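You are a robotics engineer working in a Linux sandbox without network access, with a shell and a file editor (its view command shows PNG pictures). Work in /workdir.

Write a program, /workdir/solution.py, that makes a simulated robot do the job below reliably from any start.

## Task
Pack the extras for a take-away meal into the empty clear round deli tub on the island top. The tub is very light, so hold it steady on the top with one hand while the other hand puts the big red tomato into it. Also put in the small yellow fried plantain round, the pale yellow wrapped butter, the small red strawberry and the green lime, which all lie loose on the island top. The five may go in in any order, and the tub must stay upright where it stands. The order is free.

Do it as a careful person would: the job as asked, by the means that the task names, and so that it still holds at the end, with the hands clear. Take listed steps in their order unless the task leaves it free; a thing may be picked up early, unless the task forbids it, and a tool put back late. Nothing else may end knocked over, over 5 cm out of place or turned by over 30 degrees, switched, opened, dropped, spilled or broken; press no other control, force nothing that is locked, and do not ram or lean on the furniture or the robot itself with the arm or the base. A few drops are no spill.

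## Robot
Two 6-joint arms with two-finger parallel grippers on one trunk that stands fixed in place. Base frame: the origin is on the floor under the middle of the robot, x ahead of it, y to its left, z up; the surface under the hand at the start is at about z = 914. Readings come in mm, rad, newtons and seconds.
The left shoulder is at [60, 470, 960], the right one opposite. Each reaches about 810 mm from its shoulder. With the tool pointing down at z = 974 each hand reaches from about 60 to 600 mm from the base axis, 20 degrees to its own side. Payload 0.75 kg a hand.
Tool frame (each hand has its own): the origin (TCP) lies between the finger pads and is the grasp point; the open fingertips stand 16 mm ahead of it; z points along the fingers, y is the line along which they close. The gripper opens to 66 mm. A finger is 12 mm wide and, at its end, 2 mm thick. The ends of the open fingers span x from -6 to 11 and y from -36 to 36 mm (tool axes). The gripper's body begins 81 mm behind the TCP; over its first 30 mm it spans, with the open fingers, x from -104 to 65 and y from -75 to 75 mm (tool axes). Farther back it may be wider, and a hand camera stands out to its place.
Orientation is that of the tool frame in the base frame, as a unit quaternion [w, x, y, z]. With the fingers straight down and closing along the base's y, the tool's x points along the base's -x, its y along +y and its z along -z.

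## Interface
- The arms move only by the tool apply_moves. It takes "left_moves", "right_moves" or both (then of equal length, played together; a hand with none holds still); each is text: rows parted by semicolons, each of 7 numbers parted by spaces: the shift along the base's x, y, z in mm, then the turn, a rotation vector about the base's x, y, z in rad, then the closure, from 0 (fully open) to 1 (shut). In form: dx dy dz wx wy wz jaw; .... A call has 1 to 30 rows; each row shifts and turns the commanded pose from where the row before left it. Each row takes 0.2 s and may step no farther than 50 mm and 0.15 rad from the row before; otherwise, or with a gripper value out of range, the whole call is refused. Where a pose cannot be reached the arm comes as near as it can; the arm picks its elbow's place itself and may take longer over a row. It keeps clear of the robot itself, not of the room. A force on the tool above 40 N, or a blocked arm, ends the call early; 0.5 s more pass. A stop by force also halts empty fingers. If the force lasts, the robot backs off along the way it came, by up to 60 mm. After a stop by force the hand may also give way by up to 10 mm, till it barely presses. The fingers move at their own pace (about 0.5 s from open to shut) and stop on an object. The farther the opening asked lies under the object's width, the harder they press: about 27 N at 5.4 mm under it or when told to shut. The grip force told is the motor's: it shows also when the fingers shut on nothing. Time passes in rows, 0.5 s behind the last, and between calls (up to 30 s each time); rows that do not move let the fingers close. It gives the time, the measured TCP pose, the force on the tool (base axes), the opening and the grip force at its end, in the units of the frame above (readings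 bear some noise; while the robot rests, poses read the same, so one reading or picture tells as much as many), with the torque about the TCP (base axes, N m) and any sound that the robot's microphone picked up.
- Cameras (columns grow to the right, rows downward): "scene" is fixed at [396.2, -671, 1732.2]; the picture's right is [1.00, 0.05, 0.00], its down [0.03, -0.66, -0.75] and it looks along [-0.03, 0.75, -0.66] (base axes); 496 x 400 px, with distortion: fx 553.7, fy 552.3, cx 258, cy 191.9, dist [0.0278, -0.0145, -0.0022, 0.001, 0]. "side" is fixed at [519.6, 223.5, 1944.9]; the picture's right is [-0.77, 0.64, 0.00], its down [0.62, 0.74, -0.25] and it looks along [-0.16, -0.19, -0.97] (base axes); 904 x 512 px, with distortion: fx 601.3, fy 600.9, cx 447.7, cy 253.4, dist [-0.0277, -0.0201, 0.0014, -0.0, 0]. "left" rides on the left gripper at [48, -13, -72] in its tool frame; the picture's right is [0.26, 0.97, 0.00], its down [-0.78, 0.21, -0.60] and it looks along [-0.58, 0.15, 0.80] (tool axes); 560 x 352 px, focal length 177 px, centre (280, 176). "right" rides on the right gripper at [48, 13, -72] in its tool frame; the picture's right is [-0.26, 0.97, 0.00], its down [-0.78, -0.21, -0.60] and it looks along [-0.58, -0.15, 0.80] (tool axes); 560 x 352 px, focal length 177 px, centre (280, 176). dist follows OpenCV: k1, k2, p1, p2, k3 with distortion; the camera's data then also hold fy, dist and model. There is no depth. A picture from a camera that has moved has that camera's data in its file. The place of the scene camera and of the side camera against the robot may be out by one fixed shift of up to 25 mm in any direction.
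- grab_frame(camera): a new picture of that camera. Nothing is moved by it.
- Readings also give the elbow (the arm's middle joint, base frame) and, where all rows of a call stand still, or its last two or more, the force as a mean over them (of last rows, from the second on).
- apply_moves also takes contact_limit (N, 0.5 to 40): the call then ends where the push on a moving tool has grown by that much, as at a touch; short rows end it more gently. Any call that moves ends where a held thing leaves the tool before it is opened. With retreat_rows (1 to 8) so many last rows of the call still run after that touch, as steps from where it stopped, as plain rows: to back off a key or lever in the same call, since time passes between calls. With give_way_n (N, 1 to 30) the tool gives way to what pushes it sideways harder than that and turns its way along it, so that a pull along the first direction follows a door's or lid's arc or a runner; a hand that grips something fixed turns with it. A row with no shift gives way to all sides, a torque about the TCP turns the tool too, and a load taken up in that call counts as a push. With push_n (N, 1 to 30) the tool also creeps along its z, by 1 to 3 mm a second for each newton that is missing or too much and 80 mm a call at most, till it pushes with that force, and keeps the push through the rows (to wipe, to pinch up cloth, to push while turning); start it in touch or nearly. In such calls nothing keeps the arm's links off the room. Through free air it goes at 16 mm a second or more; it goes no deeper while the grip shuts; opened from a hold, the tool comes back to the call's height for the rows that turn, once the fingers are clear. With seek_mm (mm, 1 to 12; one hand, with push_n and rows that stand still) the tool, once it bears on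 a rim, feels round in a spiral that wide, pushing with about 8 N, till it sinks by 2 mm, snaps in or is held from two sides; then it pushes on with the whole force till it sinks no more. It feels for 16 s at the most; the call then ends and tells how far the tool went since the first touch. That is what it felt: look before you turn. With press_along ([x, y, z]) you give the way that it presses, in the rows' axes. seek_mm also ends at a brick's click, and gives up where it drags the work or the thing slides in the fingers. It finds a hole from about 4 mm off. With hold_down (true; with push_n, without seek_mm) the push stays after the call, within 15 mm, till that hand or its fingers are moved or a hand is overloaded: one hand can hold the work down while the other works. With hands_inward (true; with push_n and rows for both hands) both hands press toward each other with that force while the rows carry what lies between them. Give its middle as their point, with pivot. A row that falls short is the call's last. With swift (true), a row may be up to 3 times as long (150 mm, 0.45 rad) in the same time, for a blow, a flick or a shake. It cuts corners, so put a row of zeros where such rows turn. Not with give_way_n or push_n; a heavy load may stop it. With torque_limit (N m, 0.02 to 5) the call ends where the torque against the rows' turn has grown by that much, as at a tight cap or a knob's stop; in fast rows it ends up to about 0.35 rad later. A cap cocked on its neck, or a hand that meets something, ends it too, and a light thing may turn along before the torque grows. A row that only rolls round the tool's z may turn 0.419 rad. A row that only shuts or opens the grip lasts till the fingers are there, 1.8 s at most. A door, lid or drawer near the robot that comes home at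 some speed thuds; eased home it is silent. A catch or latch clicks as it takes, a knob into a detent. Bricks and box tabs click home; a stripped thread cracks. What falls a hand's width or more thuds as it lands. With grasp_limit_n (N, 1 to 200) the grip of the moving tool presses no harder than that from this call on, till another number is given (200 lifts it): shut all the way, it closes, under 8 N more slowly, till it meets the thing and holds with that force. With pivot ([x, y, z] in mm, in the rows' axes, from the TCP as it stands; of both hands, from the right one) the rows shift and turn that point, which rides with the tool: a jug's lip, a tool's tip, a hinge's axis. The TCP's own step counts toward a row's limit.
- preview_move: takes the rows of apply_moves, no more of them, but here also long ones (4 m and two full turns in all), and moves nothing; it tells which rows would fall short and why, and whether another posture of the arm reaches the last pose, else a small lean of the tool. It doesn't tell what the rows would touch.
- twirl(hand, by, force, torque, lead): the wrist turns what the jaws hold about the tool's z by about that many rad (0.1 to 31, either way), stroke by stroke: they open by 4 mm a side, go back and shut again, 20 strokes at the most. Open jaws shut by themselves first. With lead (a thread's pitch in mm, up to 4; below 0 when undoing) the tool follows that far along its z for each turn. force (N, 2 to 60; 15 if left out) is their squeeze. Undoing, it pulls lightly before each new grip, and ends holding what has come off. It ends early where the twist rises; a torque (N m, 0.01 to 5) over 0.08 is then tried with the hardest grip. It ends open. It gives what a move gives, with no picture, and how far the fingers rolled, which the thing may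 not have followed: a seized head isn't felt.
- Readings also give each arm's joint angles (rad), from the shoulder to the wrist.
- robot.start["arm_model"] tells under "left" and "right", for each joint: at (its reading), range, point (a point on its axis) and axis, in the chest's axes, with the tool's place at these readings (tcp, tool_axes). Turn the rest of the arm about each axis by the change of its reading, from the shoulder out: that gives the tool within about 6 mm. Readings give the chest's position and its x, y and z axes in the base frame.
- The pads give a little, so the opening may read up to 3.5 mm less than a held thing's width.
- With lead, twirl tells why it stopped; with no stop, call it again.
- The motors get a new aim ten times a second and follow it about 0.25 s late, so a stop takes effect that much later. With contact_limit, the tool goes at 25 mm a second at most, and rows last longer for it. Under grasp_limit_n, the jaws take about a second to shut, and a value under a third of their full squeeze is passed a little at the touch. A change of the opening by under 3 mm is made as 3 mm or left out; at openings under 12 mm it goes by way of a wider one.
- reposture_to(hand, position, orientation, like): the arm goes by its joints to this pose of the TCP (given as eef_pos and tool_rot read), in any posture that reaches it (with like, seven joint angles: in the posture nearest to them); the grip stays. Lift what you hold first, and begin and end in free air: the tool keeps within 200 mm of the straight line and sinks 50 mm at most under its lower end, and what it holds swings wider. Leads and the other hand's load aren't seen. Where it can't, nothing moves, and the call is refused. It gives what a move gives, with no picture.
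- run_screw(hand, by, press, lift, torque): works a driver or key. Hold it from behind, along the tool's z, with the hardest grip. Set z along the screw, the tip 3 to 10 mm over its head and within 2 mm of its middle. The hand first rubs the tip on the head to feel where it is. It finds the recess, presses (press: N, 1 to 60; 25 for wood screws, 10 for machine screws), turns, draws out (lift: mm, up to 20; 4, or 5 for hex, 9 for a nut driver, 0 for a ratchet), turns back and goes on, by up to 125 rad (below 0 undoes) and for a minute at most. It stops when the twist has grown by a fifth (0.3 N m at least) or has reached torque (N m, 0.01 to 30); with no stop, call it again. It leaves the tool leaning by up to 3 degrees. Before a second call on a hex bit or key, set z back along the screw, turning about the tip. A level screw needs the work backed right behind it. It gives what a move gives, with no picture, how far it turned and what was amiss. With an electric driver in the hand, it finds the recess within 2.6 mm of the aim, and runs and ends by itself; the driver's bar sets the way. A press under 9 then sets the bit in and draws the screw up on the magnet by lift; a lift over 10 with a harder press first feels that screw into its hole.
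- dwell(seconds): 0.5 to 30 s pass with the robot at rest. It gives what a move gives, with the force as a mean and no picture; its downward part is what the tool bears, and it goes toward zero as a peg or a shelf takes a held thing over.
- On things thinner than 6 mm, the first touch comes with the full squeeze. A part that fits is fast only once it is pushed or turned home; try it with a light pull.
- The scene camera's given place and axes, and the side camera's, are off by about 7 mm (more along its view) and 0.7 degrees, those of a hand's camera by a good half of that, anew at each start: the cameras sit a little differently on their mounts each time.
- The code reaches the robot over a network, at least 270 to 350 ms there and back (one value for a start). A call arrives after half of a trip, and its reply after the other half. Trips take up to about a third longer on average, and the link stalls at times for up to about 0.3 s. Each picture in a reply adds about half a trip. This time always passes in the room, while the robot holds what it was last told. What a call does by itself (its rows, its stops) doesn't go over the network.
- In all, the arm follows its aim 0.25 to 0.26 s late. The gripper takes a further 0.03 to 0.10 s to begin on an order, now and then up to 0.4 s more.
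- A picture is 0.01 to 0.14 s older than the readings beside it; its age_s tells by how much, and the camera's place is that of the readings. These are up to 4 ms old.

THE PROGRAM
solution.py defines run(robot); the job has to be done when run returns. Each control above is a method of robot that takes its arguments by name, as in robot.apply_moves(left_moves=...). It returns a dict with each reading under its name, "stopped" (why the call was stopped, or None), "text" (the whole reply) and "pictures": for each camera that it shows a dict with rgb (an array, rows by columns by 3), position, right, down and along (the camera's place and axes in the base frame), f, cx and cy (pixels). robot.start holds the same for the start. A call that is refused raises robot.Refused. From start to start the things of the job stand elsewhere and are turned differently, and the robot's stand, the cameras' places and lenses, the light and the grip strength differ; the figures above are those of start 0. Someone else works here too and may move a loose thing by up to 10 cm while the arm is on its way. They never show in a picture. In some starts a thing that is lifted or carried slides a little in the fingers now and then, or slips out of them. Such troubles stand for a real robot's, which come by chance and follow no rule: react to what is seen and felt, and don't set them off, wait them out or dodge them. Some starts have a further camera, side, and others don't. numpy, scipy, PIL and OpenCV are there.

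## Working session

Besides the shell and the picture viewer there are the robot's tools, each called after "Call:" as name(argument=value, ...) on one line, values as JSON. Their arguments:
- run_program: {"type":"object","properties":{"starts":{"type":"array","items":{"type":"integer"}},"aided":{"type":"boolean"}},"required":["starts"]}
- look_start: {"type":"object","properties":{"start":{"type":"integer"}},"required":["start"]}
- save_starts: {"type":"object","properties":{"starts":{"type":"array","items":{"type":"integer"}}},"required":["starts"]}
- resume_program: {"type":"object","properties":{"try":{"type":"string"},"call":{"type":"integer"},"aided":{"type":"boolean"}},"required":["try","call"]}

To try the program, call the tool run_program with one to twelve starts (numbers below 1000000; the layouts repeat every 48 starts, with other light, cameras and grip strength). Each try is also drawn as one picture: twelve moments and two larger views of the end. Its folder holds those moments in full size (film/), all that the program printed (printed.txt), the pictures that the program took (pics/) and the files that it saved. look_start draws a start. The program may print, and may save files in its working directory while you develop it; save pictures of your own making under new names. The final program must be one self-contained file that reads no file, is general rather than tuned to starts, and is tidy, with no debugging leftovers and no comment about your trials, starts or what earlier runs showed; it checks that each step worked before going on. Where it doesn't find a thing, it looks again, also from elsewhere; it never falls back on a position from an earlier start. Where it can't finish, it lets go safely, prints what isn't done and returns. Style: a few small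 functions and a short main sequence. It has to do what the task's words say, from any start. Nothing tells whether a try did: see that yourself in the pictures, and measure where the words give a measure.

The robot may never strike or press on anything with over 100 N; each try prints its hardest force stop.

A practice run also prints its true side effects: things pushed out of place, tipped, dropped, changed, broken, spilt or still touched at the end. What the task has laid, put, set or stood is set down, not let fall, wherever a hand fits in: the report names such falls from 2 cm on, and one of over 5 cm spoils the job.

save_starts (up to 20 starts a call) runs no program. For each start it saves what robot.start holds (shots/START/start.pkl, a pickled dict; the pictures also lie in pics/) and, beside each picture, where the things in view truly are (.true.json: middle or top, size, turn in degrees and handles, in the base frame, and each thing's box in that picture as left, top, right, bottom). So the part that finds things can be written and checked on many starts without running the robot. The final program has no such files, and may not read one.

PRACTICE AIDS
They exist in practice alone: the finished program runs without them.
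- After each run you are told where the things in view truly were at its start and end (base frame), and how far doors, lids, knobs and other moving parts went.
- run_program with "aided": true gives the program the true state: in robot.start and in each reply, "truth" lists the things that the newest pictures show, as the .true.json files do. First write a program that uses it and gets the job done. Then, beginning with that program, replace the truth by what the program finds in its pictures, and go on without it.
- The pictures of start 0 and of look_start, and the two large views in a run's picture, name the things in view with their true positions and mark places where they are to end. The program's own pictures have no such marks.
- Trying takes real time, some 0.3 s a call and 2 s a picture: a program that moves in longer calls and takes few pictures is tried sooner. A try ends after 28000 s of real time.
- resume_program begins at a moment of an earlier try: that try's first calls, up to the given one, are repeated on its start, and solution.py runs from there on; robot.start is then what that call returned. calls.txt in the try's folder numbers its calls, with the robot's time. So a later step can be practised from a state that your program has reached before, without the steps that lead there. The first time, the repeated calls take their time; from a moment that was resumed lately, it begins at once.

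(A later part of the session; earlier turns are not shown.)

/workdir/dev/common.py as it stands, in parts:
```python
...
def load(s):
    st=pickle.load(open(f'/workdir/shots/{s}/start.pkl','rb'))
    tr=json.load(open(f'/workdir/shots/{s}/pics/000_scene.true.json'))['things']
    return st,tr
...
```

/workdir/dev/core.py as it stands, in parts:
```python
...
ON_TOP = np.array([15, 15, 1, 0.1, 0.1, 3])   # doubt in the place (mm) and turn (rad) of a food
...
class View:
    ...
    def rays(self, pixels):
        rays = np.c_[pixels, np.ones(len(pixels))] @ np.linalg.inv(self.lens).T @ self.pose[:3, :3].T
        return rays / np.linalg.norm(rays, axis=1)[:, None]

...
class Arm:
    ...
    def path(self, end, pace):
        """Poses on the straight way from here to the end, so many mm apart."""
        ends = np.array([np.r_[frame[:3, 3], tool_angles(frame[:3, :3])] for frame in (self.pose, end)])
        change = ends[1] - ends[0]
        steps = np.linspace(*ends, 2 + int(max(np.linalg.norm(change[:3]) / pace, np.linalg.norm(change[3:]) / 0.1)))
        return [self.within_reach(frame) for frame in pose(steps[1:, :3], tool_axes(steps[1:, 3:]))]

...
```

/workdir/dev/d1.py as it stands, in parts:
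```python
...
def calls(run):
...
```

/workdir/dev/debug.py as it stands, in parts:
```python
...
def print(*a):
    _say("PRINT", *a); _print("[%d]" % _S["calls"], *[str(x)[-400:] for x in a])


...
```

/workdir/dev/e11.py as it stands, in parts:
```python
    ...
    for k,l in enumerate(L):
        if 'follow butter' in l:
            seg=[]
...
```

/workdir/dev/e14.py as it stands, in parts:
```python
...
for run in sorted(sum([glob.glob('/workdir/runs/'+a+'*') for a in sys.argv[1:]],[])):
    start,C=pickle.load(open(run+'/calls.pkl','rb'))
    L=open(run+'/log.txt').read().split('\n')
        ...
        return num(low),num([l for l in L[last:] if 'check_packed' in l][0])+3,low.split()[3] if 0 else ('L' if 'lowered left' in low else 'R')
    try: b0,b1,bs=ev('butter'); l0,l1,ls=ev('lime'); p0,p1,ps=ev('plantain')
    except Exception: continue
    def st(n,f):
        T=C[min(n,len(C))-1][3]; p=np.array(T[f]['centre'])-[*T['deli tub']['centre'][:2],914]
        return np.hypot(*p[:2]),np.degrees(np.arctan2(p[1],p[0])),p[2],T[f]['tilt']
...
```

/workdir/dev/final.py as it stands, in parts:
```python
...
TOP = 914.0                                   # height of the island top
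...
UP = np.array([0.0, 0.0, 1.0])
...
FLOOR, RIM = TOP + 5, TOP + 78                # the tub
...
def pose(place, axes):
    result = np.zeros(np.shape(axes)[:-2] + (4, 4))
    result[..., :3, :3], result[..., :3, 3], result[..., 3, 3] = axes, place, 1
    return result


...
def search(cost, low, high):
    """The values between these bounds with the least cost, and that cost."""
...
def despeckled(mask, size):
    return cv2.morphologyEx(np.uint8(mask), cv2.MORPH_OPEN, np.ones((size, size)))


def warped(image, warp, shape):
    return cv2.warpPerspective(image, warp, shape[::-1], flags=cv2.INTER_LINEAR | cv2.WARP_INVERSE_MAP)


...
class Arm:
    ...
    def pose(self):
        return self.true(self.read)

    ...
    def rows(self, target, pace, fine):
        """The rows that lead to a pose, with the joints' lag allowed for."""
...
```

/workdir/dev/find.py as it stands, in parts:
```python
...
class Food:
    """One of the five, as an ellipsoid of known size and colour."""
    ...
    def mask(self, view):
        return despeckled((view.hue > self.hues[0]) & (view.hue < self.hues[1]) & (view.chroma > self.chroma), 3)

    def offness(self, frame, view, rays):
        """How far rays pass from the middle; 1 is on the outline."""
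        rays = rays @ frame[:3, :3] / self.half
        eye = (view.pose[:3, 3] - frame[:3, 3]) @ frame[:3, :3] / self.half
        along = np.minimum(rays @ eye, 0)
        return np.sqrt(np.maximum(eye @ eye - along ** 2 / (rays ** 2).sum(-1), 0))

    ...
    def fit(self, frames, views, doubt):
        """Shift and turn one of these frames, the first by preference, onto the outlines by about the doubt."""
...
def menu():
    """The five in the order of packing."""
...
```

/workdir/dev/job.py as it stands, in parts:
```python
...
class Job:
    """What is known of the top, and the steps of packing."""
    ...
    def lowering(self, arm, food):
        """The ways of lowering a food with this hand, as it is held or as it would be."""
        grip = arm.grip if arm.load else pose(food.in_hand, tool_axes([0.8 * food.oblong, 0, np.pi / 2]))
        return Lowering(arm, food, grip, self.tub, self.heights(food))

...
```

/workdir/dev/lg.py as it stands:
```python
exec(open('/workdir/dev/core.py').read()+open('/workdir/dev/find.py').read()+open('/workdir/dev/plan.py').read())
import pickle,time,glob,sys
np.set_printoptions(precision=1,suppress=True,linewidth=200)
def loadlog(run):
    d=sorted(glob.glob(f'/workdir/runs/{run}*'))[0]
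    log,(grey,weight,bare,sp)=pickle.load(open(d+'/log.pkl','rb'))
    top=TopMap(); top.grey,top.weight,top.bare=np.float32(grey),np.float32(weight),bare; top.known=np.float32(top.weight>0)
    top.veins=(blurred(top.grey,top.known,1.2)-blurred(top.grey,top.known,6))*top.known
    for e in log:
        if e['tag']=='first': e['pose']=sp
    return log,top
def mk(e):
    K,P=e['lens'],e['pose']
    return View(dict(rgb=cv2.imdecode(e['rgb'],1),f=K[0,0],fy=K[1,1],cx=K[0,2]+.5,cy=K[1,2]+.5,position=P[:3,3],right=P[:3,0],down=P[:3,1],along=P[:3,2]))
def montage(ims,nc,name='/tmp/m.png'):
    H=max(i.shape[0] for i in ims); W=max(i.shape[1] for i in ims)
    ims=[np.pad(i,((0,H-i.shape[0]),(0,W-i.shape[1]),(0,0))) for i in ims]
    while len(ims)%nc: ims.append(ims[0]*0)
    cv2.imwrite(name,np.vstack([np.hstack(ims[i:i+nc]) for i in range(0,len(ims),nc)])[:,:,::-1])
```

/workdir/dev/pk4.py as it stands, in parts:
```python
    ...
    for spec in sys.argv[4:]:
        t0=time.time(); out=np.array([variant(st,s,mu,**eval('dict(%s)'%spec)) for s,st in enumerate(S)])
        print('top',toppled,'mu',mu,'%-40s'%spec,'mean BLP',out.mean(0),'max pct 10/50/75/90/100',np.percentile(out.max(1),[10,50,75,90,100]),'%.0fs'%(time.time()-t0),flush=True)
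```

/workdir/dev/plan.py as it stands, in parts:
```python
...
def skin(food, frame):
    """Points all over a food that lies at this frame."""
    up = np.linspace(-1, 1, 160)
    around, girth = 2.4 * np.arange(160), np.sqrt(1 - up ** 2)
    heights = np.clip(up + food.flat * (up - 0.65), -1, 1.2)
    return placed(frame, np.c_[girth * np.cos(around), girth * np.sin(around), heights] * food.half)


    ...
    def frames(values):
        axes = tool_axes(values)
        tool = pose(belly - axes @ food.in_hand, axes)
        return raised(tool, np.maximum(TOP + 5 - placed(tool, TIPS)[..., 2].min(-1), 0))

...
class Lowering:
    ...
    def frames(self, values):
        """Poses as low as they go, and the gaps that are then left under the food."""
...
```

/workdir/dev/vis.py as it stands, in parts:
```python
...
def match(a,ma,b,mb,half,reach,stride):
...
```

```bash
cd /workdir/dev; cat > g6.py <<'E'
# replay the release planner with a pull toward / away from the tomato
exec(open('lg.py').read()); exec(open('job.py').read())
import re
class R: pass
name=sys.argv[1]; pulls=eval(sys.argv[2]); rows=[]
bear=lambda p:np.degrees(np.arctan2(p[1],p[0]))
for d in sorted(sum([glob.glob('/workdir/runs/'+a+'*') for a in sys.argv[3:]],[])):
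    log,_=pickle.load(open(d+'/log.pkl','rb')); start,C=pickle.load(open(d+'/calls.pkl','rb'))
    es=[e for e in log if e['hands'] and any(h[2]==name for h in e['hands'])]
    if not es: continue
    e=es[-1]
    r=R(); r.start=start; job=Job(r); job.tub=e['tub']
    for f in job.foods: f.frame,f.packed=e['foods'][f.name]
    if not all(f.packed for f in job.foods[:3]): continue
    food=[f for f in job.foods if f.name==name][0]
    T=e['truth']; tt=np.array(T['deli tub']['centre'][:2]); tb={k:bear(np.array(T[k]['centre'][:2])-tt) for k in('butter','lime','tomato')}
    s=np.sign((tb['tomato']-tb['butter'])%360-180); rel=lambda b:s*(b-tb['butter'])%360
    E=C[-1][3]; mx=max(E[k]['centre'][2]-914 for k in('butter','lime','plantain'))
    out='%s max %2d tom %3.0f'%(d.split('/')[-1].replace('start',''),mx,rel(tb['tomato']))+(' lime %3.0f'%rel(tb['lime']) if name=='plantain' else '')
    for arm,h in zip(job.arms,e['hands']):
        if not h[2]: continue
        arm.load,arm.grip=food,h[3]
        low=job.lowering(arm,food); tom=job.foods[1].frame[:2,3]
        for p in pulls:
            def cost(v):
                t,g=low.frames(v); return low.cost(v)+p*np.linalg.norm((t@low.grip)[:,:2,3]-tom,axis=1)
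            v,c=search(cost,low.LOW,low.HIGH); t,g=low.frames(v[None]); z=(t[0]@low.grip)[2,3]-TOP
            out+=' | %s d%3.0f %3.0f/%3.0f'%(arm.side[0],rel(bear(v[3:5])),z-g[0],z)
    rows.append((mx,out))
for r in sorted(rows): print(r[1])
E
(python3 g6.py plantain "[0,0.5,1,2]" 028 029 034 037 > /tmp/p.txt &  python3 g6.py lime "[0,-0.5,-1,-2]" 028 029 034 037 > /tmp/l.txt; wait); cat /tmp/p.txt
```

```text
028_143 max 66 tom 183 lime 146 | r d242  73/ 95 | r d242  74/ 95 | r d245  82/ 92 | r d221  95/ 97
028_140 max 68 tom 185 lime 108 | l d206  75/ 93 | l d206  75/ 93 | l d207  74/ 86 | l d204  79/ 87
029_207 max 69 tom 228 lime 152 | l d240  69/ 84 | l d243  70/ 80 | l d242  71/ 80 | l d241  72/ 82
037_200 max 70 tom 214 lime 127 | l d216  76/ 87 | l d214  77/ 86 | l d215  78/ 87 | l d220  80/ 91
029_192 max 72 tom 184 lime 129 | l d227  80/ 89 | l d227  80/ 89 | l d226  81/ 84 | l d226  80/ 87
034_260 max 72 tom 204 lime 220 | l d131  89/ 97 | l d139  85/ 95 | l d139  88/ 95 | l d209 108/110
037_148 max 72 tom 201 lime 174 | l d248  89/ 92 | l d248  87/ 95 | l d247  89/ 93 | l d260  95/ 97
034_180 max 73 tom 240 lime 158 | l d264  81/ 94 | l d263  81/ 93 | l d258  84/ 97 | l d251  95/ 97
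034_200 max 73 tom 215 lime 211 | l d123  75/ 95 | l d124  75/ 92 | l d125  76/ 93 | l d224 107/109
028_142 max 74 tom 188 lime 208 | r d111  76/ 91 | r d112  76/ 91 | r d108  79/ 93 | r d120  89/ 92
034_196 max 74 tom 218 lime 169 | r d252  82/ 94 | r d247  87/ 94 | r d246  89/ 94 | r d237  95/ 97
028_147 max 75 tom 194 lime 146 | l d240  71/ 74 | l d238  72/ 74 | l d238  72/ 74 | l d236  73/ 77
029_185 max 75 tom 196 lime 143 | l d235  72/ 83 | l d232  72/ 77 | l d233  72/ 74 | l d232  73/ 75
029_194 max 76 tom 229 lime 191 | l d273  92/ 96 | l d274  92/ 96 | l d268  93/ 95 | l d269  95/ 97
029_209 max 76 tom 219 lime 157 | l d259  75/ 92 | l d259  82/ 88 | l d258  83/ 86 | l d251  78/ 96
028_159 max 77 tom 211 lime 163 | l d249  71/ 86 | l d246  73/ 90 | l d250  73/ 88 | l d261  88/ 91
034_170 max 77 tom 231 lime 164 | r d267  89/ 93 | r d267  88/ 93 | r d271  91/ 93 | r d271  95/ 97
037_189 max 77 tom 261 lime 162 | l d241  78/ 97 | l d239  82/ 96 | l d242  79/ 97 | l d234  95/ 97
028_161 max 78 tom 222 lime 168 | l d262  84/ 94 | l d261  84/ 92 | l d262  86/ 92 | l d245  95/ 97
029_175 max 78 tom 216 lime 140 | l d245  74/ 93 | l d239  75/ 94 | l d240  74/ 94 | l d246  74/ 84
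037_260 max 78 tom 197 lime 115 | l d217  67/ 95 | l d213  67/ 96 | l d212  68/ 96 | l d208  71/ 94
037_152 max 79 tom 237 lime 162 | l d228  93/ 95 | l d229  95/ 97 | l d247  96/ 98 | l d248  96/ 98
028_144 max 81 tom 224 lime 156 | l d240  89/ 94 | l d242  88/ 92 | l d240  89/ 93 | l d232  95/ 97
029_189 max 81 tom 186 lime 220 | l d140  82/ 90 | l d138  83/ 95 | l d145  86/ 95 | l d146  88/ 93
037_141 max 81 tom 216 lime 197 | l d122  94/ 96 | l d284  95/ 98 | l d284  96/ 98 | l d215 110/112
037_192 max 81 tom 182 lime 125 | l d214  80/ 93 | l d214  80/ 93 | l d214  80/ 94 | l d212  80/ 93
034_214 max 82 tom 217 lime 153 | l d251  81/ 83 | l d253  82/ 84 | l d258  78/ 92 | l d244  95/ 97
037_146 max 82 tom 217 lime 213 | r d134  86/ 89 | r d134  85/ 91 | r d135  87/ 91 | r d139  93/ 95
028_152 max 83 tom 194 lime 205 | l d128  86/ 92 | l d131  85/ 93 | l d131  87/ 94 | l d133  95/ 97
028_148 max 84 tom 192 lime 232 | l d155  75/ 92 | l d153  76/ 92 | l d153  76/ 89 | l d155  76/ 92
028_164 max 84 tom 189 lime 137 | l d234  74/ 85 | l d236  77/ 88 | l d234  76/ 83 | l d231  78/ 94
029_200 max 86 tom 190 lime 231 | l d146  72/ 93 | l d145  74/ 91 | l d145  73/ 93 | l d129  83/ 87
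028_141 max 87 tom 250 lime 183 | l d113  89/ 91 | l d240  92/ 95 | l d240  92/ 94 | l d231  95/ 97
028_146 max 87 tom 207 lime 170 | l d258  84/ 95 | l d257  84/ 97 | l d258  84/ 95 | l d258  87/ 92
037_180 max 87 tom 188 lime 143 | l d225  90/ 94 | l d223  91/ 97 | l d223  92/ 97 | l d223  94/ 96
037_214 max 87 tom 200 lime 152 | l d242  93/ 95 | l d244  95/ 97 | l d243  95/ 97 | l d243  95/ 97
029_180 max 88 tom 352 lime 180 | l d111 104/106 | l d106 104/106 | l d107 104/106 | l d343 113/115
034_219 max 89 tom 221 lime 177 | l d117 103/105 | l d248 104/106 | l d230 105/107 | l d229 106/108
037_212 max 89 tom 218 lime 185 | l d121  98/100 | l d121  97/ 99 | l d121  97/ 99 | l d121  97/ 99
034_189 max 90 tom 213 lime 177 | l d111  92/ 95 | l d111  92/ 94 | l d112  94/ 96 | l d114  96/ 98
034_192 max 90 tom 215 lime 225 | l d144  76/ 96 | l d145  72/ 97 | l d144  74/ 98 | l d309  96/ 98
034_212 max 90 tom 209 lime 213 | l d128  94/ 96 | l d125  95/ 97 | l d141  94/ 96 | l d136  94/ 96
037_164 max 95 tom 205 lime 175 | l d 93  85/ 97 | l d106  85/ 95 | l d110  87/ 97 | l d194 107/109
029_196 max 213 tom 326 lime 150 | r d254  70/ 86 | r d256  70/ 84 | r d257  71/ 87 | r d256  73/ 91
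```

```bash
cd /workdir/dev; python3 g1.py '034*189' '034*219' '028*141' '034*212' '034*192' '037*212' && cat /tmp/l.txt
```

```text
028_143 max 66 tom 183 | r d228  69/ 90 | r d221  69/ 89 | r d226  68/ 94 | r d228  69/ 91
028_140 max 68 tom 191 | r d133  73/ 96 | r d128  72/ 97 | r d131  72/ 96 | r d130  73/ 96
029_207 max 69 tom 228 | r d149  68/ 83 | r d146  68/ 88 | r d146  68/ 87 | r d140  69/ 89
037_200 max 70 tom 232 | r d118  68/ 98 | r d115  68/ 99 | r d115  67/ 97 | r d116  66/ 98
029_192 max 72 tom 186 | l d131  71/ 73 | l d115  69/ 92 | l d117  70/ 91 | l d117  69/ 90
034_260 max 72 tom 201 | r d133  78/ 98 | r d126  83/ 98 | r d127  82/ 97 | r d124  83/ 95
037_148 max 72 tom 208 | r d195  72/ 91 | r d168  70/ 90 | r d172  71/ 86 | r d151  72/ 86
034_180 max 73 tom 239 | l d153  74/ 80 | l d148  72/ 83 | l d147  72/ 78 | l d140  71/ 85
034_200 max 73 tom 220 | r d245  77/ 84 | r d143  75/ 86 | r d140  74/ 89 | r d141  74/ 88
028_142 max 74 tom 188 | l d202  71/ 76 | l d206  71/ 76 | l d209  71/ 78 | l d210  71/ 78
034_196 max 74 tom 216 | r d151  72/ 78 | r d150  72/ 77 | r d148  72/ 80 | r d144  72/ 86
028_147 max 75 tom 189 | r d129  78/ 85 | r d124  78/ 85 | r d123  78/ 86 | r d114  83/ 86
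029_185 max 75 tom 195 | l d137  73/ 79 | l d138  73/ 77 | l d131  74/ 79 | l d129  74/ 82
029_194 max 76 tom 238 | r d148  66/ 83 | r d139  64/ 97 | r d140  64/ 99 | r d134  65/ 99
029_209 max 76 tom 219 | l d142  68/ 70 | l d135  67/ 75 | l d136  67/ 71 | l d126  67/ 84
028_159 max 77 tom 216 | r d146  67/ 89 | r d151  64/ 88 | r d147  66/ 88 | r d133  72/ 85
034_170 max 77 tom 231 | r d176  71/ 79 | r d160  70/ 89 | r d160  70/ 89 | r d137  79/ 92
037_189 max 77 tom 217 | r d176  73/ 87 | r d170  71/ 90 | r d169  71/ 90 | r d157  77/ 92
028_161 max 78 tom 222 | l d165  74/ 76 | l d151  72/ 81 | l d150  73/ 81 | l d125  84/ 87
029_175 max 78 tom 199 | r d154  71/ 83 | r d147  70/ 85 | r d144  70/ 86 | r d139  71/ 95
037_260 max 78 tom 195 | r d126  68/ 97 | r d122  68/ 98 | r d125  68/ 98 | r d121  70/ 99
037_152 max 79 tom 237 | r d145  67/ 94 | r d142  67/ 90 | r d140  67/ 90 | r d136  69/ 92
028_144 max 81 tom 223 | l d158  70/ 81 | l d153  70/ 79 | l d147  70/ 86 | l d130  79/ 81
029_189 max 81 tom 186 | l d197  77/ 95 | l d218  78/ 83 | l d109  94/ 96 | l d 91  97/ 99
037_141 max 81 tom 213 | r d156  72/ 86 | r d153  72/ 86 | r d153  72/ 87 | r d151  72/ 89
037_192 max 81 tom 206 | l d202  78/ 80 | l d168  78/ 80 | l d160  78/ 81 | l d155  78/ 81
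034_214 max 82 tom 217 | r d160  75/ 85 | r d158  75/ 85 | r d157  75/ 85 | r d138  83/ 86
037_146 max 82 tom 219 | r d229  72/ 85 | r d235  72/ 86 | r d159  71/ 90 | r d158  72/ 96
028_152 max 83 tom 197 | r d191  80/ 95 | r d195  79/ 99 | r d235  88/ 92 | r d265  97/ 99
028_148 max 84 tom 189 | r d226  72/ 86 | r d247  70/ 89 | r d246  69/ 88 | r d250  70/ 92
028_164 max 84 tom 185 | r d145  75/ 86 | r d129  73/ 88 | r d136  75/ 87 | r d128  73/ 88
029_200 max 86 tom 187 | r d252  73/ 85 | r d251  69/ 89 | r d258  74/ 86 | r d276  81/ 84
028_141 max 87 tom 254 | r d138  83/ 85 | r d136  83/ 85 | r d136  83/ 86 | r d135  83/ 86
028_146 max 87 tom 209 | r d151  68/ 89 | r d146  68/ 87 | r d150  69/ 87 | r d131  74/ 87
037_180 max 87 tom 183 | r d226  87/ 94 | r d246  88/ 90 | r d253  90/ 92 | r d279  97/ 99
037_214 max 87 tom 192 | l d135  81/ 83 | l d126  82/ 84 | l d108  84/ 86 | l d 86  89/ 91
029_180 max 88 tom 353 | r d189  75/ 88 | r d189  75/ 90 | r d189  76/ 90 | r d188  78/ 87
034_219 max 89 tom 216 | l d185  85/ 87 | l d185  85/ 87 | l d181  83/ 86 | l d176  84/ 86
037_212 max 89 tom 213 | l d189  93/ 96 | l d186  93/ 95 | l d130  97/ 99 | l d132  96/ 99
034_189 max 90 tom 212 | l d163  71/ 95 | l d172  71/ 93 | l d159  71/ 97 | l d218  74/ 95
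034_192 max 90 tom 218 | l d193  70/ 90 | l d187  70/ 89 | l d150  78/ 88 | l d122  85/ 89
034_212 max 90 tom 205 | l d189 100/102 | l d197 101/103 | l d196 100/102 | l d222 102/104
037_164 max 95 tom 211 | r d248  71/ 84 | r d249  70/ 84 | r d250  69/ 96 | r d259  76/ 85
029_196 max 213 tom 315 | r d148  67/ 83 | r d168  66/ 99 | r d149  65/ 97 | r d147  64/ 99
```

View /tmp/m.png

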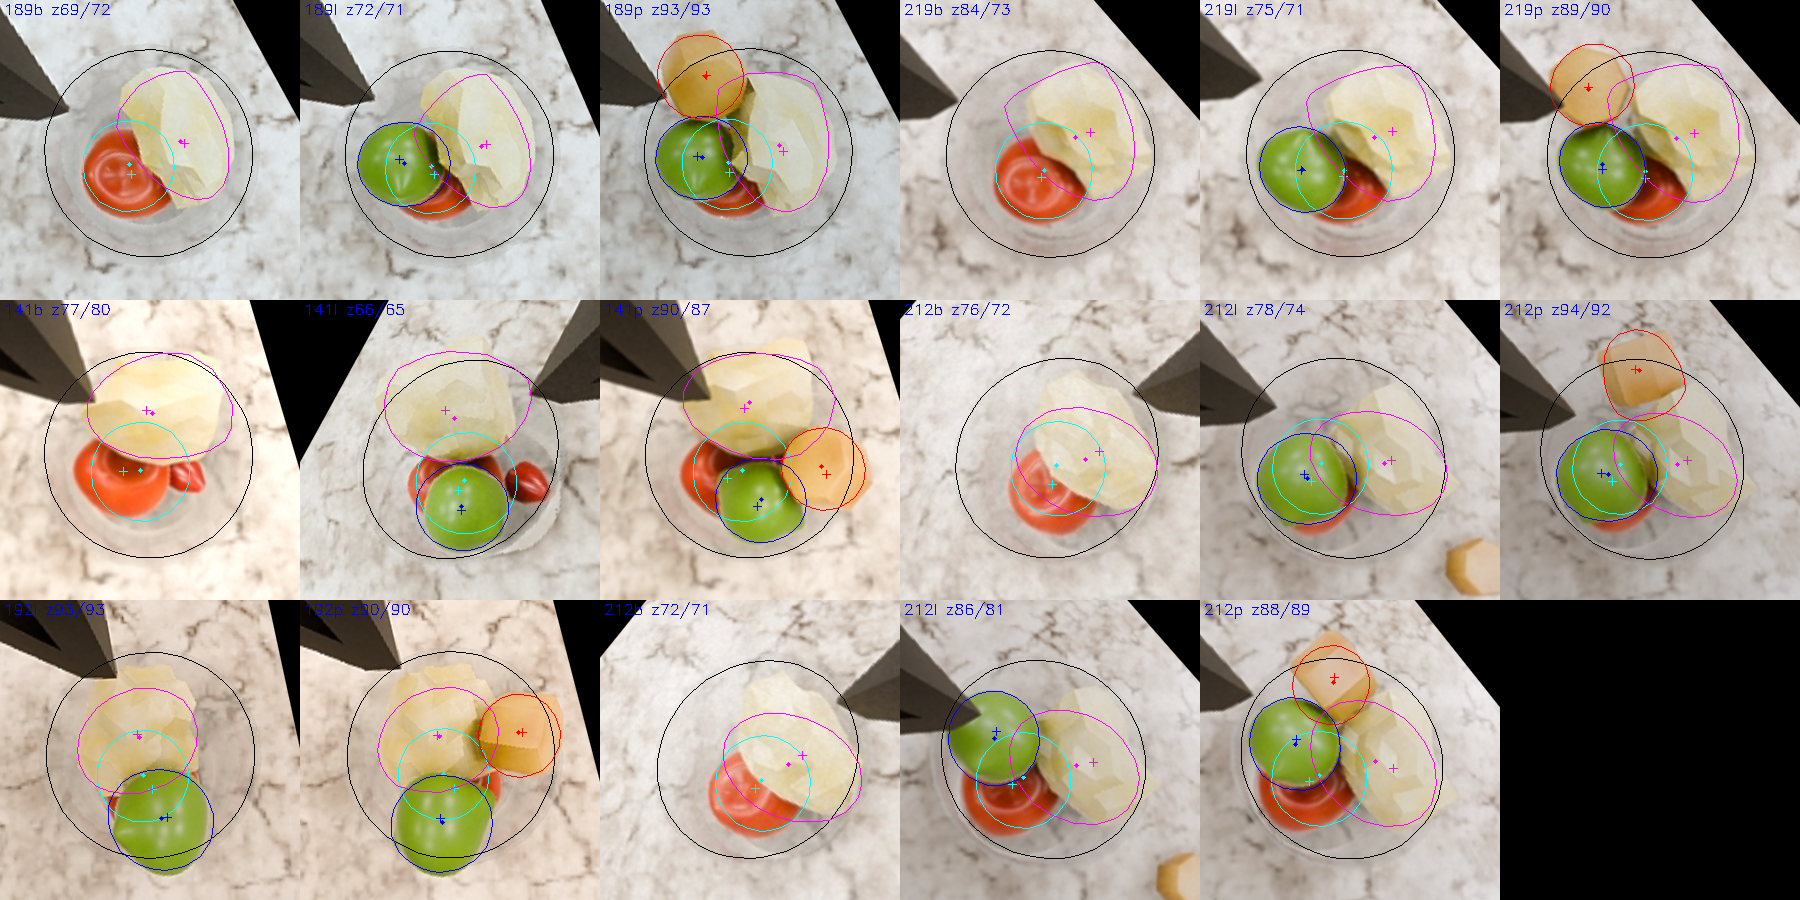

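```bash
cd /workdir/dev; cat g4.py; python3 g4.py '034*189' '034*219' '034*212' '037*212' '037*164' '034*192' 2>&1 | tail
```

```text
# butter masks and fits in the check after the butter
exec(open('lg.py').read())
import re
for x in [a for a in sys.argv[1:] if '=' in a]: exec(x)
ims=[]
for run in [a for a in sys.argv[1:] if '=' not in a]:
    d=sorted(glob.glob(f'/workdir/runs/{run}*'))[0]; B=menu()[2]
    log,_=pickle.load(open(d+'/log.pkl','rb')); L=open(d+'/log.txt').read().split('\n')
    num=lambda l:int(re.match(r'\[ *(\d+)',l).group(1))
    n=[num(l) for l in L if 'check_packed' in l and 'butter' in l][-1]
    k=[i for i,e in enumerate(log) if e['call']>n and e['tag']!='scene'][0]
    nxt=log[k+2]; tub=nxt['tub']; views=[mk(log[k]),mk(log[k+1])]
    for v in views:
        eye=v.pose[:3,3]; z=np.r_[tub,RIM]-eye; dist=np.linalg.norm(z); z/=dist
        x=np.cross(z,[1,0,0]) if v is views[0] else np.cross(z,UP); x/=np.linalg.norm(x); y=np.cross(z,x); S=240; F=dist*S/150
        K=np.array([[F,0,S/2],[0,F,S/2],[0,0,1]]); R=np.c_[x,y,z]; W=v.lens@v.pose[:3,:3].T@R@np.linalg.inv(K)
        im=warped(v.rgb,W,(S,S)).copy(); m=warped(B.mask(v)*255,W,(S,S))>127
        cv2.drawContours(im,cv2.findContours(np.uint8(m),cv2.RETR_LIST,cv2.CHAIN_APPROX_NONE)[0],-1,(0,160,0),1)
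        def px(p): q=(p-eye)@R@K.T; return np.int32(q[:,:2]/q[:,2:])
        B.flat=0
        cv2.polylines(im,[cv2.convexHull(px(skin(B,log[k]['foods']['butter'][0])))],True,(0,0,255),1)
        cv2.polylines(im,[cv2.convexHull(px(skin(B,nxt['foods']['butter'][0])))],True,(255,0,255),1)
        cv2.putText(im,run[-3:],(3,14),0,0.5,(0,0,255),1); ims.append(im)
montage(ims,6)
Traceback (most recent call last):
  File "/workdir/dev/g4.py", line 10, in <module>
    n=[num(l) for l in L if 'check_packed' in l and 'butter' in l][-1]
      ~~~~~~~~~~~~~~~~~~~~~~~~~~~~~~~~~~~~~~~~~~~~~~~~~~~~~~~~~~~~^^^^
IndexError: list index out of range
```

View /tmp/m.png

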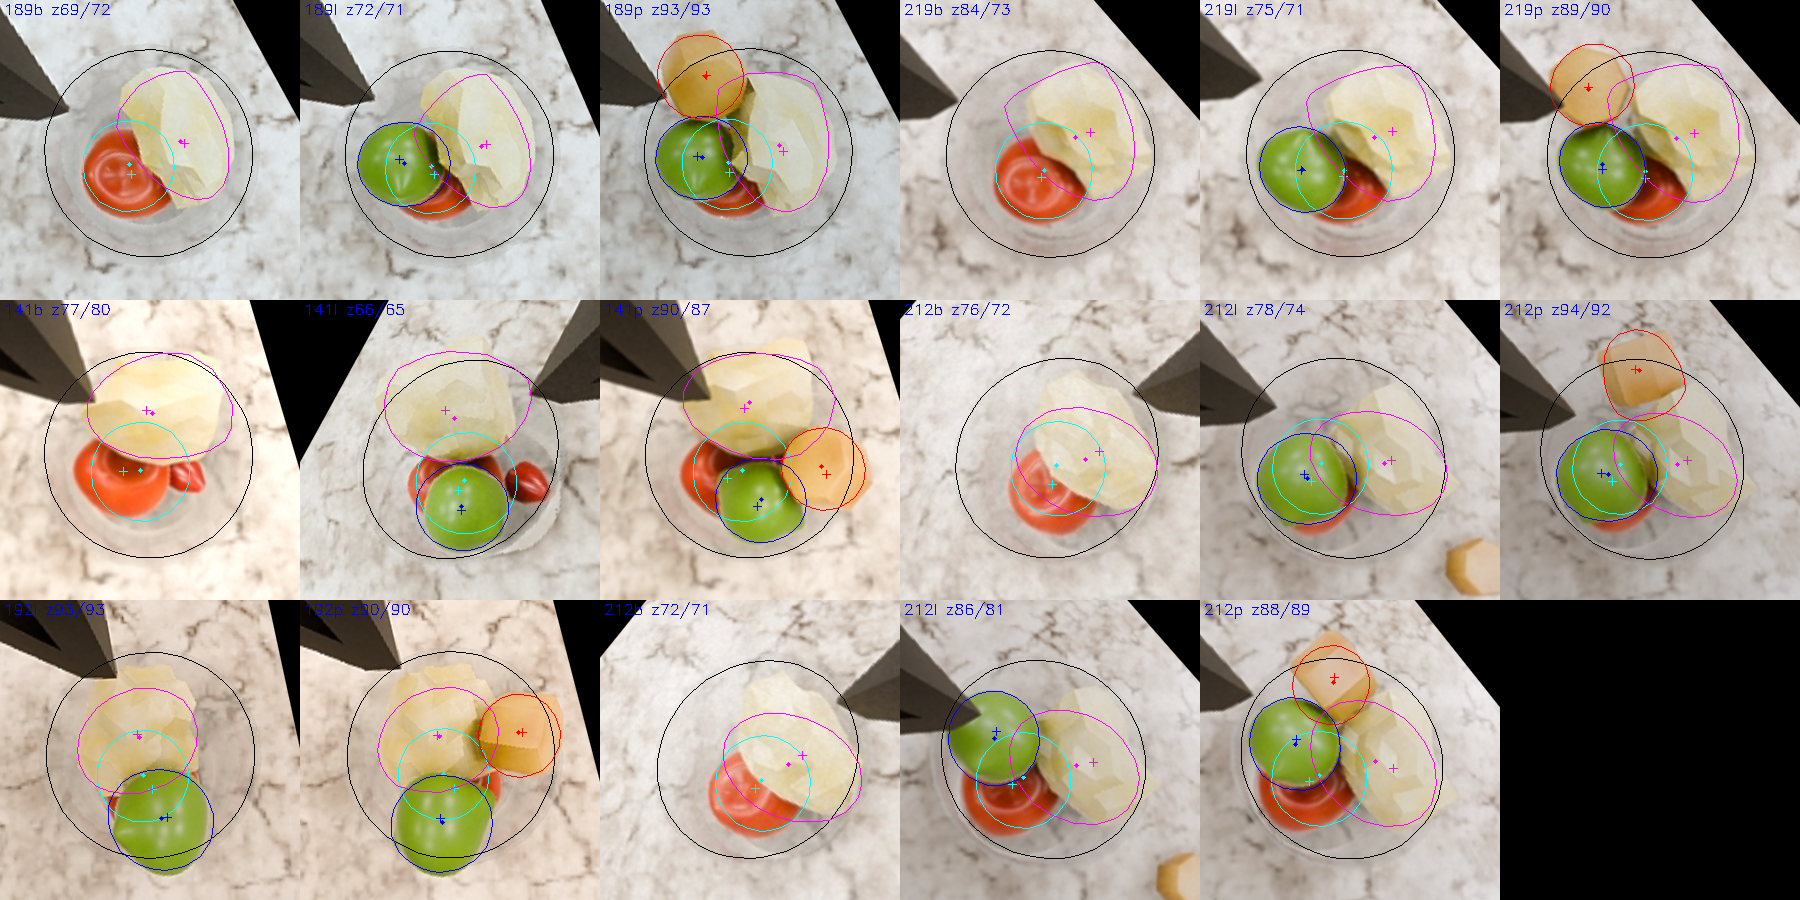

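```bash
cd /workdir/dev; python3 g4.py '034*189' '034*219' '034*212' '037*212' '037*164' '037*180' 2>&1 | tail
```

```text
(no output)
```

View /tmp/m.png

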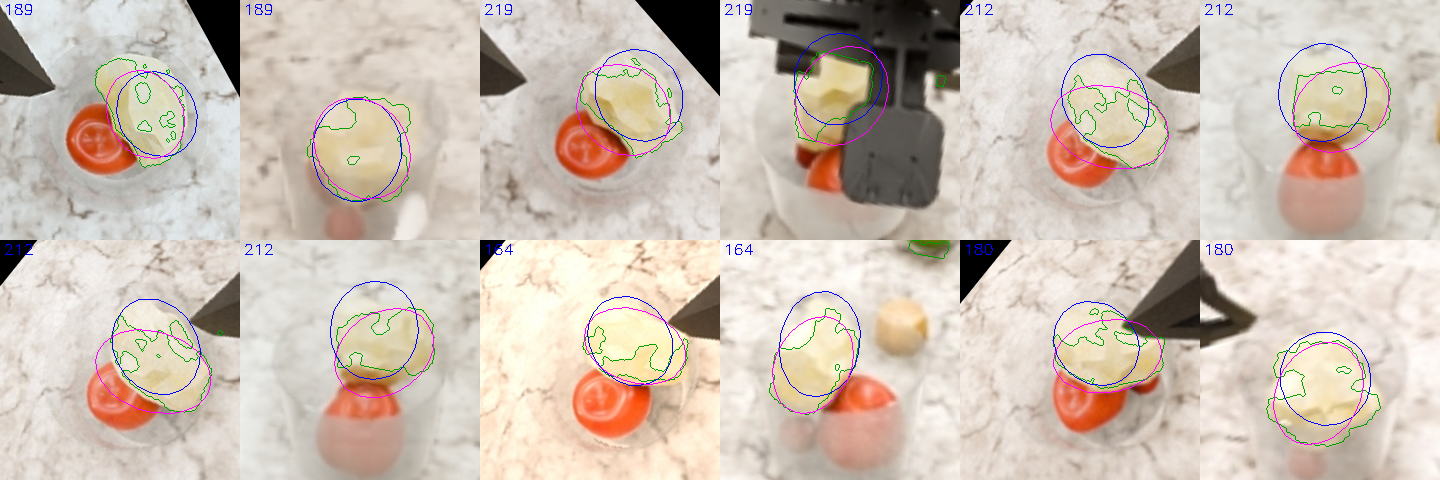

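```bash
cd /workdir/dev; cat > g7.py <<'E'
exec(open('lg.py').read())
import re
ims=[]
for run in sys.argv[1:]:
    d=sorted(glob.glob(f'/workdir/runs/{run}*'))[0]; B=menu()[2]
    log,_=pickle.load(open(d+'/log.pkl','rb')); L=open(d+'/log.txt').read().split('\n')
    num=lambda l:int(re.match(r'\[ *(\d+)',l).group(1))
    n=[num(l) for l in L if 'check_packed' in l and 'butter' in l][-1]
    k=[i for i,e in enumerate(log) if e['call']>n and e['tag']!='scene'][0]
    nxt=log[k+2]; tub=nxt['tub']; views=[mk(log[k]),mk(log[k+1])]
    for v in views:
        eye=v.pose[:3,3]; z=np.r_[tub,RIM]-eye; dist=np.linalg.norm(z); z/=dist
        x=np.cross(z,[1,0,0]) if v is views[0] else np.cross(z,UP); x/=np.linalg.norm(x); y=np.cross(z,x); S=200; F=dist*S/150
        K=np.array([[F,0,S/2],[0,F,S/2],[0,0,1]]); R=np.c_[x,y,z]; W=v.lens@v.pose[:3,:3].T@R@np.linalg.inv(K)
        ims.append(warped(v.rgb,W,(S,S)).copy())
        a,b=v.chroma*np.cos(np.radians(v.hue)),v.chroma*np.sin(np.radians(v.hue))
        for q in (v.chroma*20,(b-1.0*a)*20):
            ims.append(cv2.applyColorMap(np.uint8(np.clip(warped(q,W,(S,S)),0,255)),cv2.COLORMAP_JET)[:,:,::-1])
        m=(v.hue>85)&(v.hue<125)&(v.chroma>3.5)
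        ims.append(np.dstack([warped(B.mask(v)*255,W,(S,S)),warped(despeckled(m,3)*255,W,(S,S)),np.zeros((S,S),np.uint8)]))
montage(ims,8)
E
python3 g7.py '034*189' '034*219' '034*212' '037*164' '037*180'
```

```text
(no output)
```

View /tmp/m.png

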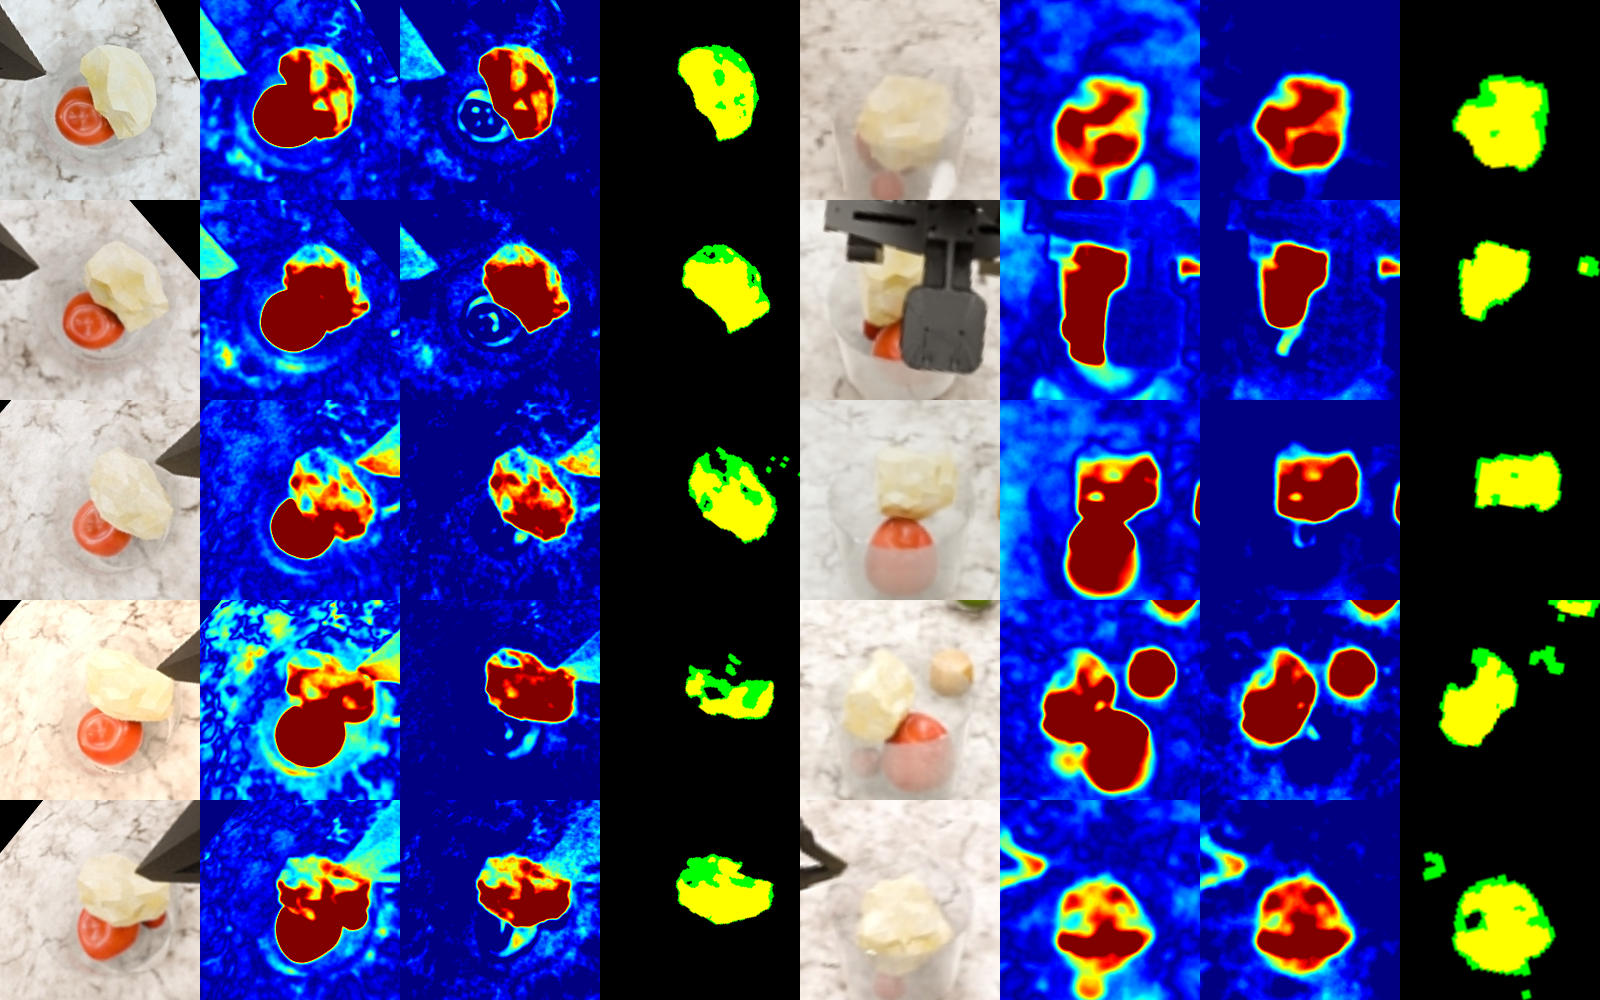

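```bash
cd /workdir/dev; mkdir -p old8; cp core.py find.py plan.py job.py old8/; cat > g8.py <<'E'
# variants of the butter's fit, in the tub (after butter, after lime) and loose
exec(open('lg.py').read())
import re,os
if not os.path.exists('/tmp/g8.pkl'):
    cases=[]
    for d in sorted(sum([glob.glob('/workdir/runs/'+a+'*') for a in ('023','028','029','034','037')],[])):
        log,_=pickle.load(open(d+'/log.pkl','rb')); L=open(d+'/log.txt').read().split('\n')
        num=lambda l:int(re.match(r'\[ *(\d+)',l).group(1))
        c={}
        for f in ('butter','lime'):
            n=[num(l) for l in L if 'check_packed' in l and l.endswith(f)]
            if n:
                k=[i for i,e in enumerate(log) if e['call']>n[-1] and e['tag']!='scene'][0]
                if len(log)>k+2 and log[k]['foods']['butter'][1] and log[k+2]['foods']['butter'][1]: c[f]=log[k:k+3]
        n=[num(l) for l in L if 'follow butter' in l]
        if n:
            k=[i for i,e in enumerate(log) if e['call']==n[0]][0]; c['loose']=log[k-1:k+2]
        cases.append((d.split('/')[-1].replace('start',''),c))
    pickle.dump(cases,open('/tmp/g8.pkl','wb'))
cases=pickle.load(open('/tmp/g8.pkl','rb'))
V=dict(wide=0,red=0,hull=0,rot=0.4,half=(24,36,28),pos=12,w=8)
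def outline(self,frame,view):
    mask=self.mask(view)
    if V['wide']:
        y=view.chroma*(np.sin(np.radians(view.hue))-np.cos(np.radians(view.hue)))
        mask=mask|despeckled((y>V['wide'])&(view.hue>88)&(view.chroma<13)&(cv2.dilate(view.dark,np.ones((5,5)))==0),3)
    _, labels = cv2.connectedComponents(mask)
    pixels = np.argwhere(labels)
    votes = labels[tuple(pixels[self.offness(frame, view, view.rays(pixels[:, ::-1])) < 1].T)]
    if len(votes) < 12: return np.zeros((0, 3)), np.zeros(0, bool)
    patch = np.uint8(labels == np.bincount(votes).argmax())
    if V['hull']: cv2.fillConvexPoly(patch,cv2.convexHull(cv2.findNonZero(patch)),1)
    edge = cv2.findContours(patch, cv2.RETR_EXTERNAL, cv2.CHAIN_APPROX_NONE)[0][0][::2, 0]
    other=(view.chroma > 13) & (cv2.dilate(patch, np.ones((7, 7))) == 0)
    if V['red'] and self.packed: other&=view.hue>60
    hiding = cv2.dilate(np.uint8((view.dark > 0) | other), np.ones((9, 9)), borderValue=1)
    return view.rays(edge), hiding[edge[:, 1], edge[:, 0]] == 0
Food.outline=outline
def go(show=()):
    global IN_TUB
    IN_TUB=np.array([V['pos']]*3+[V['rot']]*3); E=dict(butter=[],lime=[],loose=[]); ims=[]
    for name,c in cases:
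        B=menu()[2]; B.half=np.array(V['half']); last=None
        for st in ('loose','butter','lime'):
            if st not in c: continue
            a,b,nxt=c[st]; key=(name,st)
            views=[mk(a),mk(b)]; tub=nxt['tub']; T=b['truth']
            B.frame,B.packed=a['foods']['butter'][0].copy(),st!='loose'
            if st=='lime' and last is not None: B.frame=last
            if B.packed: B.frame[:2,3]+=tub-a['tub']*(st=='butter' or last is None)-(0 if st=='butter' or last is None else ltub)
            B.frame=B.fit([B.frame if B.packed else pose([*B.frame[:2,3],TOP+28],np.eye(3))],views,IN_TUB if B.packed else ON_TOP)
            if st=='butter': last,ltub=B.frame.copy(),tub
            off=np.r_[tub-T['deli tub']['centre'][:2],0]*B.packed
            E[st].append(np.r_[B.frame[:3,3]-T['butter']['centre']-off,np.degrees(np.arccos(B.frame[2,2]))-T['butter']['tilt']])
            if name in show and B.packed:
                v=views[0]; eye=v.pose[:3,3]; z=np.r_[tub,RIM]-eye; dist=np.linalg.norm(z); z/=dist
                x=np.cross(z,[1,0,0]); x/=np.linalg.norm(x); y=np.cross(z,x); S=240; F=dist*S/150
                K=np.array([[F,0,S/2],[0,F,S/2],[0,0,1]]); R=np.c_[x,y,z]; W=v.lens@v.pose[:3,:3].T@R@np.linalg.inv(K)
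                im=warped(v.rgb,W,(S,S)).copy(); B.flat=0
                def px(p): q=(p-eye)@R@K.T; return np.int32(q[:,:2]/q[:,2:])
                cv2.polylines(im,[cv2.convexHull(px(skin(B,nxt['foods']['butter'][0])))],True,(0,0,255),1)
                cv2.polylines(im,[cv2.convexHull(px(skin(B,B.frame)))],True,(255,0,255),1)
                cv2.putText(im,name,(3,14),0,0.5,(0,0,255),1); ims.append(im)
    if ims: montage(ims,6)
    for st,e in E.items():
        e=np.array(e); print('  %-6s n%d mean'%(st,len(e)),e.mean(0),'sd',e.std(0),'xy %.1f / %.1f'%(np.hypot(*e.T[:2]).mean(),np.percentile(np.hypot(*e.T[:2]),90)),flush=True)
V0=dict(V)
for a in sys.argv[1:]:
    V.update(V0); V.update(eval('dict(%s)'%a)); print(a); go(V.pop('show',()))
E
python3 g8.py "" > /tmp/a.txt; (python3 g8.py "wide=4.5" "wide=4.5,red=1" "wide=4.5,red=1,hull=1" >> /tmp/a.txt & python3 g8.py "red=1" "wide=4.5,red=1,rot=0.8" "wide=4.5,red=1,rot=0.8,half=(25,38,30)" > /tmp/b.txt; wait); cat /tmp/a.txt /tmp/b.txt
```

```text
Traceback (most recent call last):
  File "/workdir/dev/g8.py", line 7, in <module>
    log,_=pickle.load(open(d+'/log.pkl','rb')); L=open(d+'/log.txt').read().split('\n')
                      ~~~~^^^^^^^^^^^^^^^^^^^
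FileNotFoundError: [Errno 2] No such file or directory: '/workdir/runs/023_start100/log.pkl'
Traceback (most recent call last):
  File "/workdir/dev/g8.py", line 7, in <module>
    log,_=pickle.load(open(d+'/log.pkl','rb')); L=open(d+'/log.txt').read().split('\n')
                      ~~~~^^^^^^^^^^^^^^^^^^^
FileNotFoundError: [Errno 2] No such file or directory: '/workdir/runs/023_start100/log.pkl'
Traceback (most recent call last):
  File "/workdir/dev/g8.py", line 7, in <module>
    log,_=pickle.load(open(d+'/log.pkl','rb')); L=open(d+'/log.txt').read().split('\n')
                      ~~~~^^^^^^^^^^^^^^^^^^^
FileNotFoundError: [Errno 2] No such file or directory: '/workdir/runs/023_start100/log.pkl'
```

```bash
cd /workdir/dev; sed -i "s/('023','028'/('028'/" g8.py; python3 g8.py "" > /tmp/a.txt; (python3 g8.py "wide=4.5" "wide=4.5,red=1" "wide=4.5,red=1,hull=1" >> /tmp/a.txt & python3 g8.py "red=1" "wide=4.5,red=1,rot=0.8" "wide=4.5,red=1,rot=0.8,half=(25,38,30)" > /tmp/b.txt; wait); cat /tmp/a.txt /tmp/b.txt
```

```text
  butter n42 mean [-0.2  0.5  0.8 -1.2] sd [ 2.8  3.1  6.6 38.2] xy 3.6 / 6.1
  lime   n44 mean [ 3.4 -7.1  0.3 -5.6] sd [24.  51.9  6.6 41.5] xy 14.1 / 10.7
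  loose  n44 mean [-2.3 -0.2 -3.1  2.8] sd [21.8  8.4  0.3  1.2] xy 9.9 / 8.0
wide=4.5
  butter n42 mean [ 0.9 -0.2  6.1  0.5] sd [ 2.7  4.1  5.2 38.3] xy 4.5 / 7.2
  lime   n44 mean [ 4.6 -7.9  5.2 -0.7] sd [23.6 51.9  3.6 39. ] xy 13.6 / 7.7
  loose  n44 mean [-2.1 -0.1 -2.9  2.8] sd [21.8  8.5  0.2  1.3] xy 10.1 / 7.9
wide=4.5,red=1
  butter n42 mean [ 1.3 -0.7  6.1  0.6] sd [ 2.5  4.   5.  37.7] xy 4.4 / 7.2
  lime   n44 mean [ 4.7 -8.3  5.5 -1.1] sd [23.6 51.8  3.6 44. ] xy 13.4 / 7.5
  loose  n44 mean [-2.1 -0.1 -2.9  2.8] sd [21.8  8.5  0.2  1.3] xy 10.1 / 7.9
wide=4.5,red=1,hull=1
  butter n42 mean [ 1.5 -0.7  6.7  1.1] sd [ 2.4  3.9  4.4 43.3] xy 4.3 / 7.0
  lime   n44 mean [ 4.5 -8.1  6.5 -3.3] sd [23.6 52.   3.6 37.3] xy 13.4 / 7.4
  loose  n44 mean [-2.3 -0.  -2.7  3.1] sd [21.9  8.7  0.2  1.4] xy 10.4 / 8.8
red=1
  butter n42 mean [ 0.4 -0.1  0.9 -0.3] sd [ 2.4  3.   6.3 38.1] xy 3.3 / 5.6
  lime   n44 mean [ 3.8 -7.7  0.9 -4.1] sd [23.9 51.8  6.2 42.4] xy 13.4 / 9.6
  loose  n44 mean [-2.3 -0.2 -3.1  2.8] sd [21.8  8.4  0.3  1.2] xy 9.9 / 8.0
wide=4.5,red=1,rot=0.8
  butter n42 mean [ 1.6 -0.5  5.   3.1] sd [ 2.4  3.5  4.5 49. ] xy 4.2 / 6.1
  lime   n44 mean [ 4.8 -8.2  5.1  0.4] sd [23.6 51.9  3.4 39.4] xy 13.2 / 7.2
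  loose  n44 mean [-2.1 -0.1 -2.9  2.8] sd [21.8  8.5  0.2  1.3] xy 10.1 / 7.9
wide=4.5,red=1,rot=0.8,half=(25,38,30)
  butter n42 mean [ 1.6 -0.2  3.9 -1.8] sd [ 2.5  3.4  4.2 45. ] xy 4.1 / 6.2
  lime   n44 mean [ 4.8 -8.1  3.8 -4.6] sd [23.5 51.8  3.7 42.4] xy 13.1 / 7.1
  loose  n44 mean [-2.  -0.3 -3.2  2.9] sd [21.8  8.4  0.3  1.2] xy 9.8 / 7.9
```

```bash
cd /workdir/dev; python3 g8.py "wide=4.5,red=1,rot=0.8,half=(25,38,30),show='034_189 034_219 034_212 037_212 037_164 037_180 037_214 028_141 037_141 028_146 029_200 037_146'.split()"
```

```text
wide=4.5,red=1,rot=0.8,half=(25,38,30),show='034_189 034_219 034_212 037_212 037_164 037_180 037_214 028_141 037_141 028_146 029_200 037_146'.split()
  butter n42 mean [ 1.6 -0.2  3.9 -1.8] sd [ 2.5  3.4  4.2 45. ] xy 4.1 / 6.2
  lime   n44 mean [ 4.8 -8.1  3.8 -4.6] sd [23.5 51.8  3.7 42.4] xy 13.1 / 7.1
  loose  n44 mean [-2.  -0.3 -3.2  2.9] sd [21.8  8.4  0.3  1.2] xy 9.8 / 7.9
```

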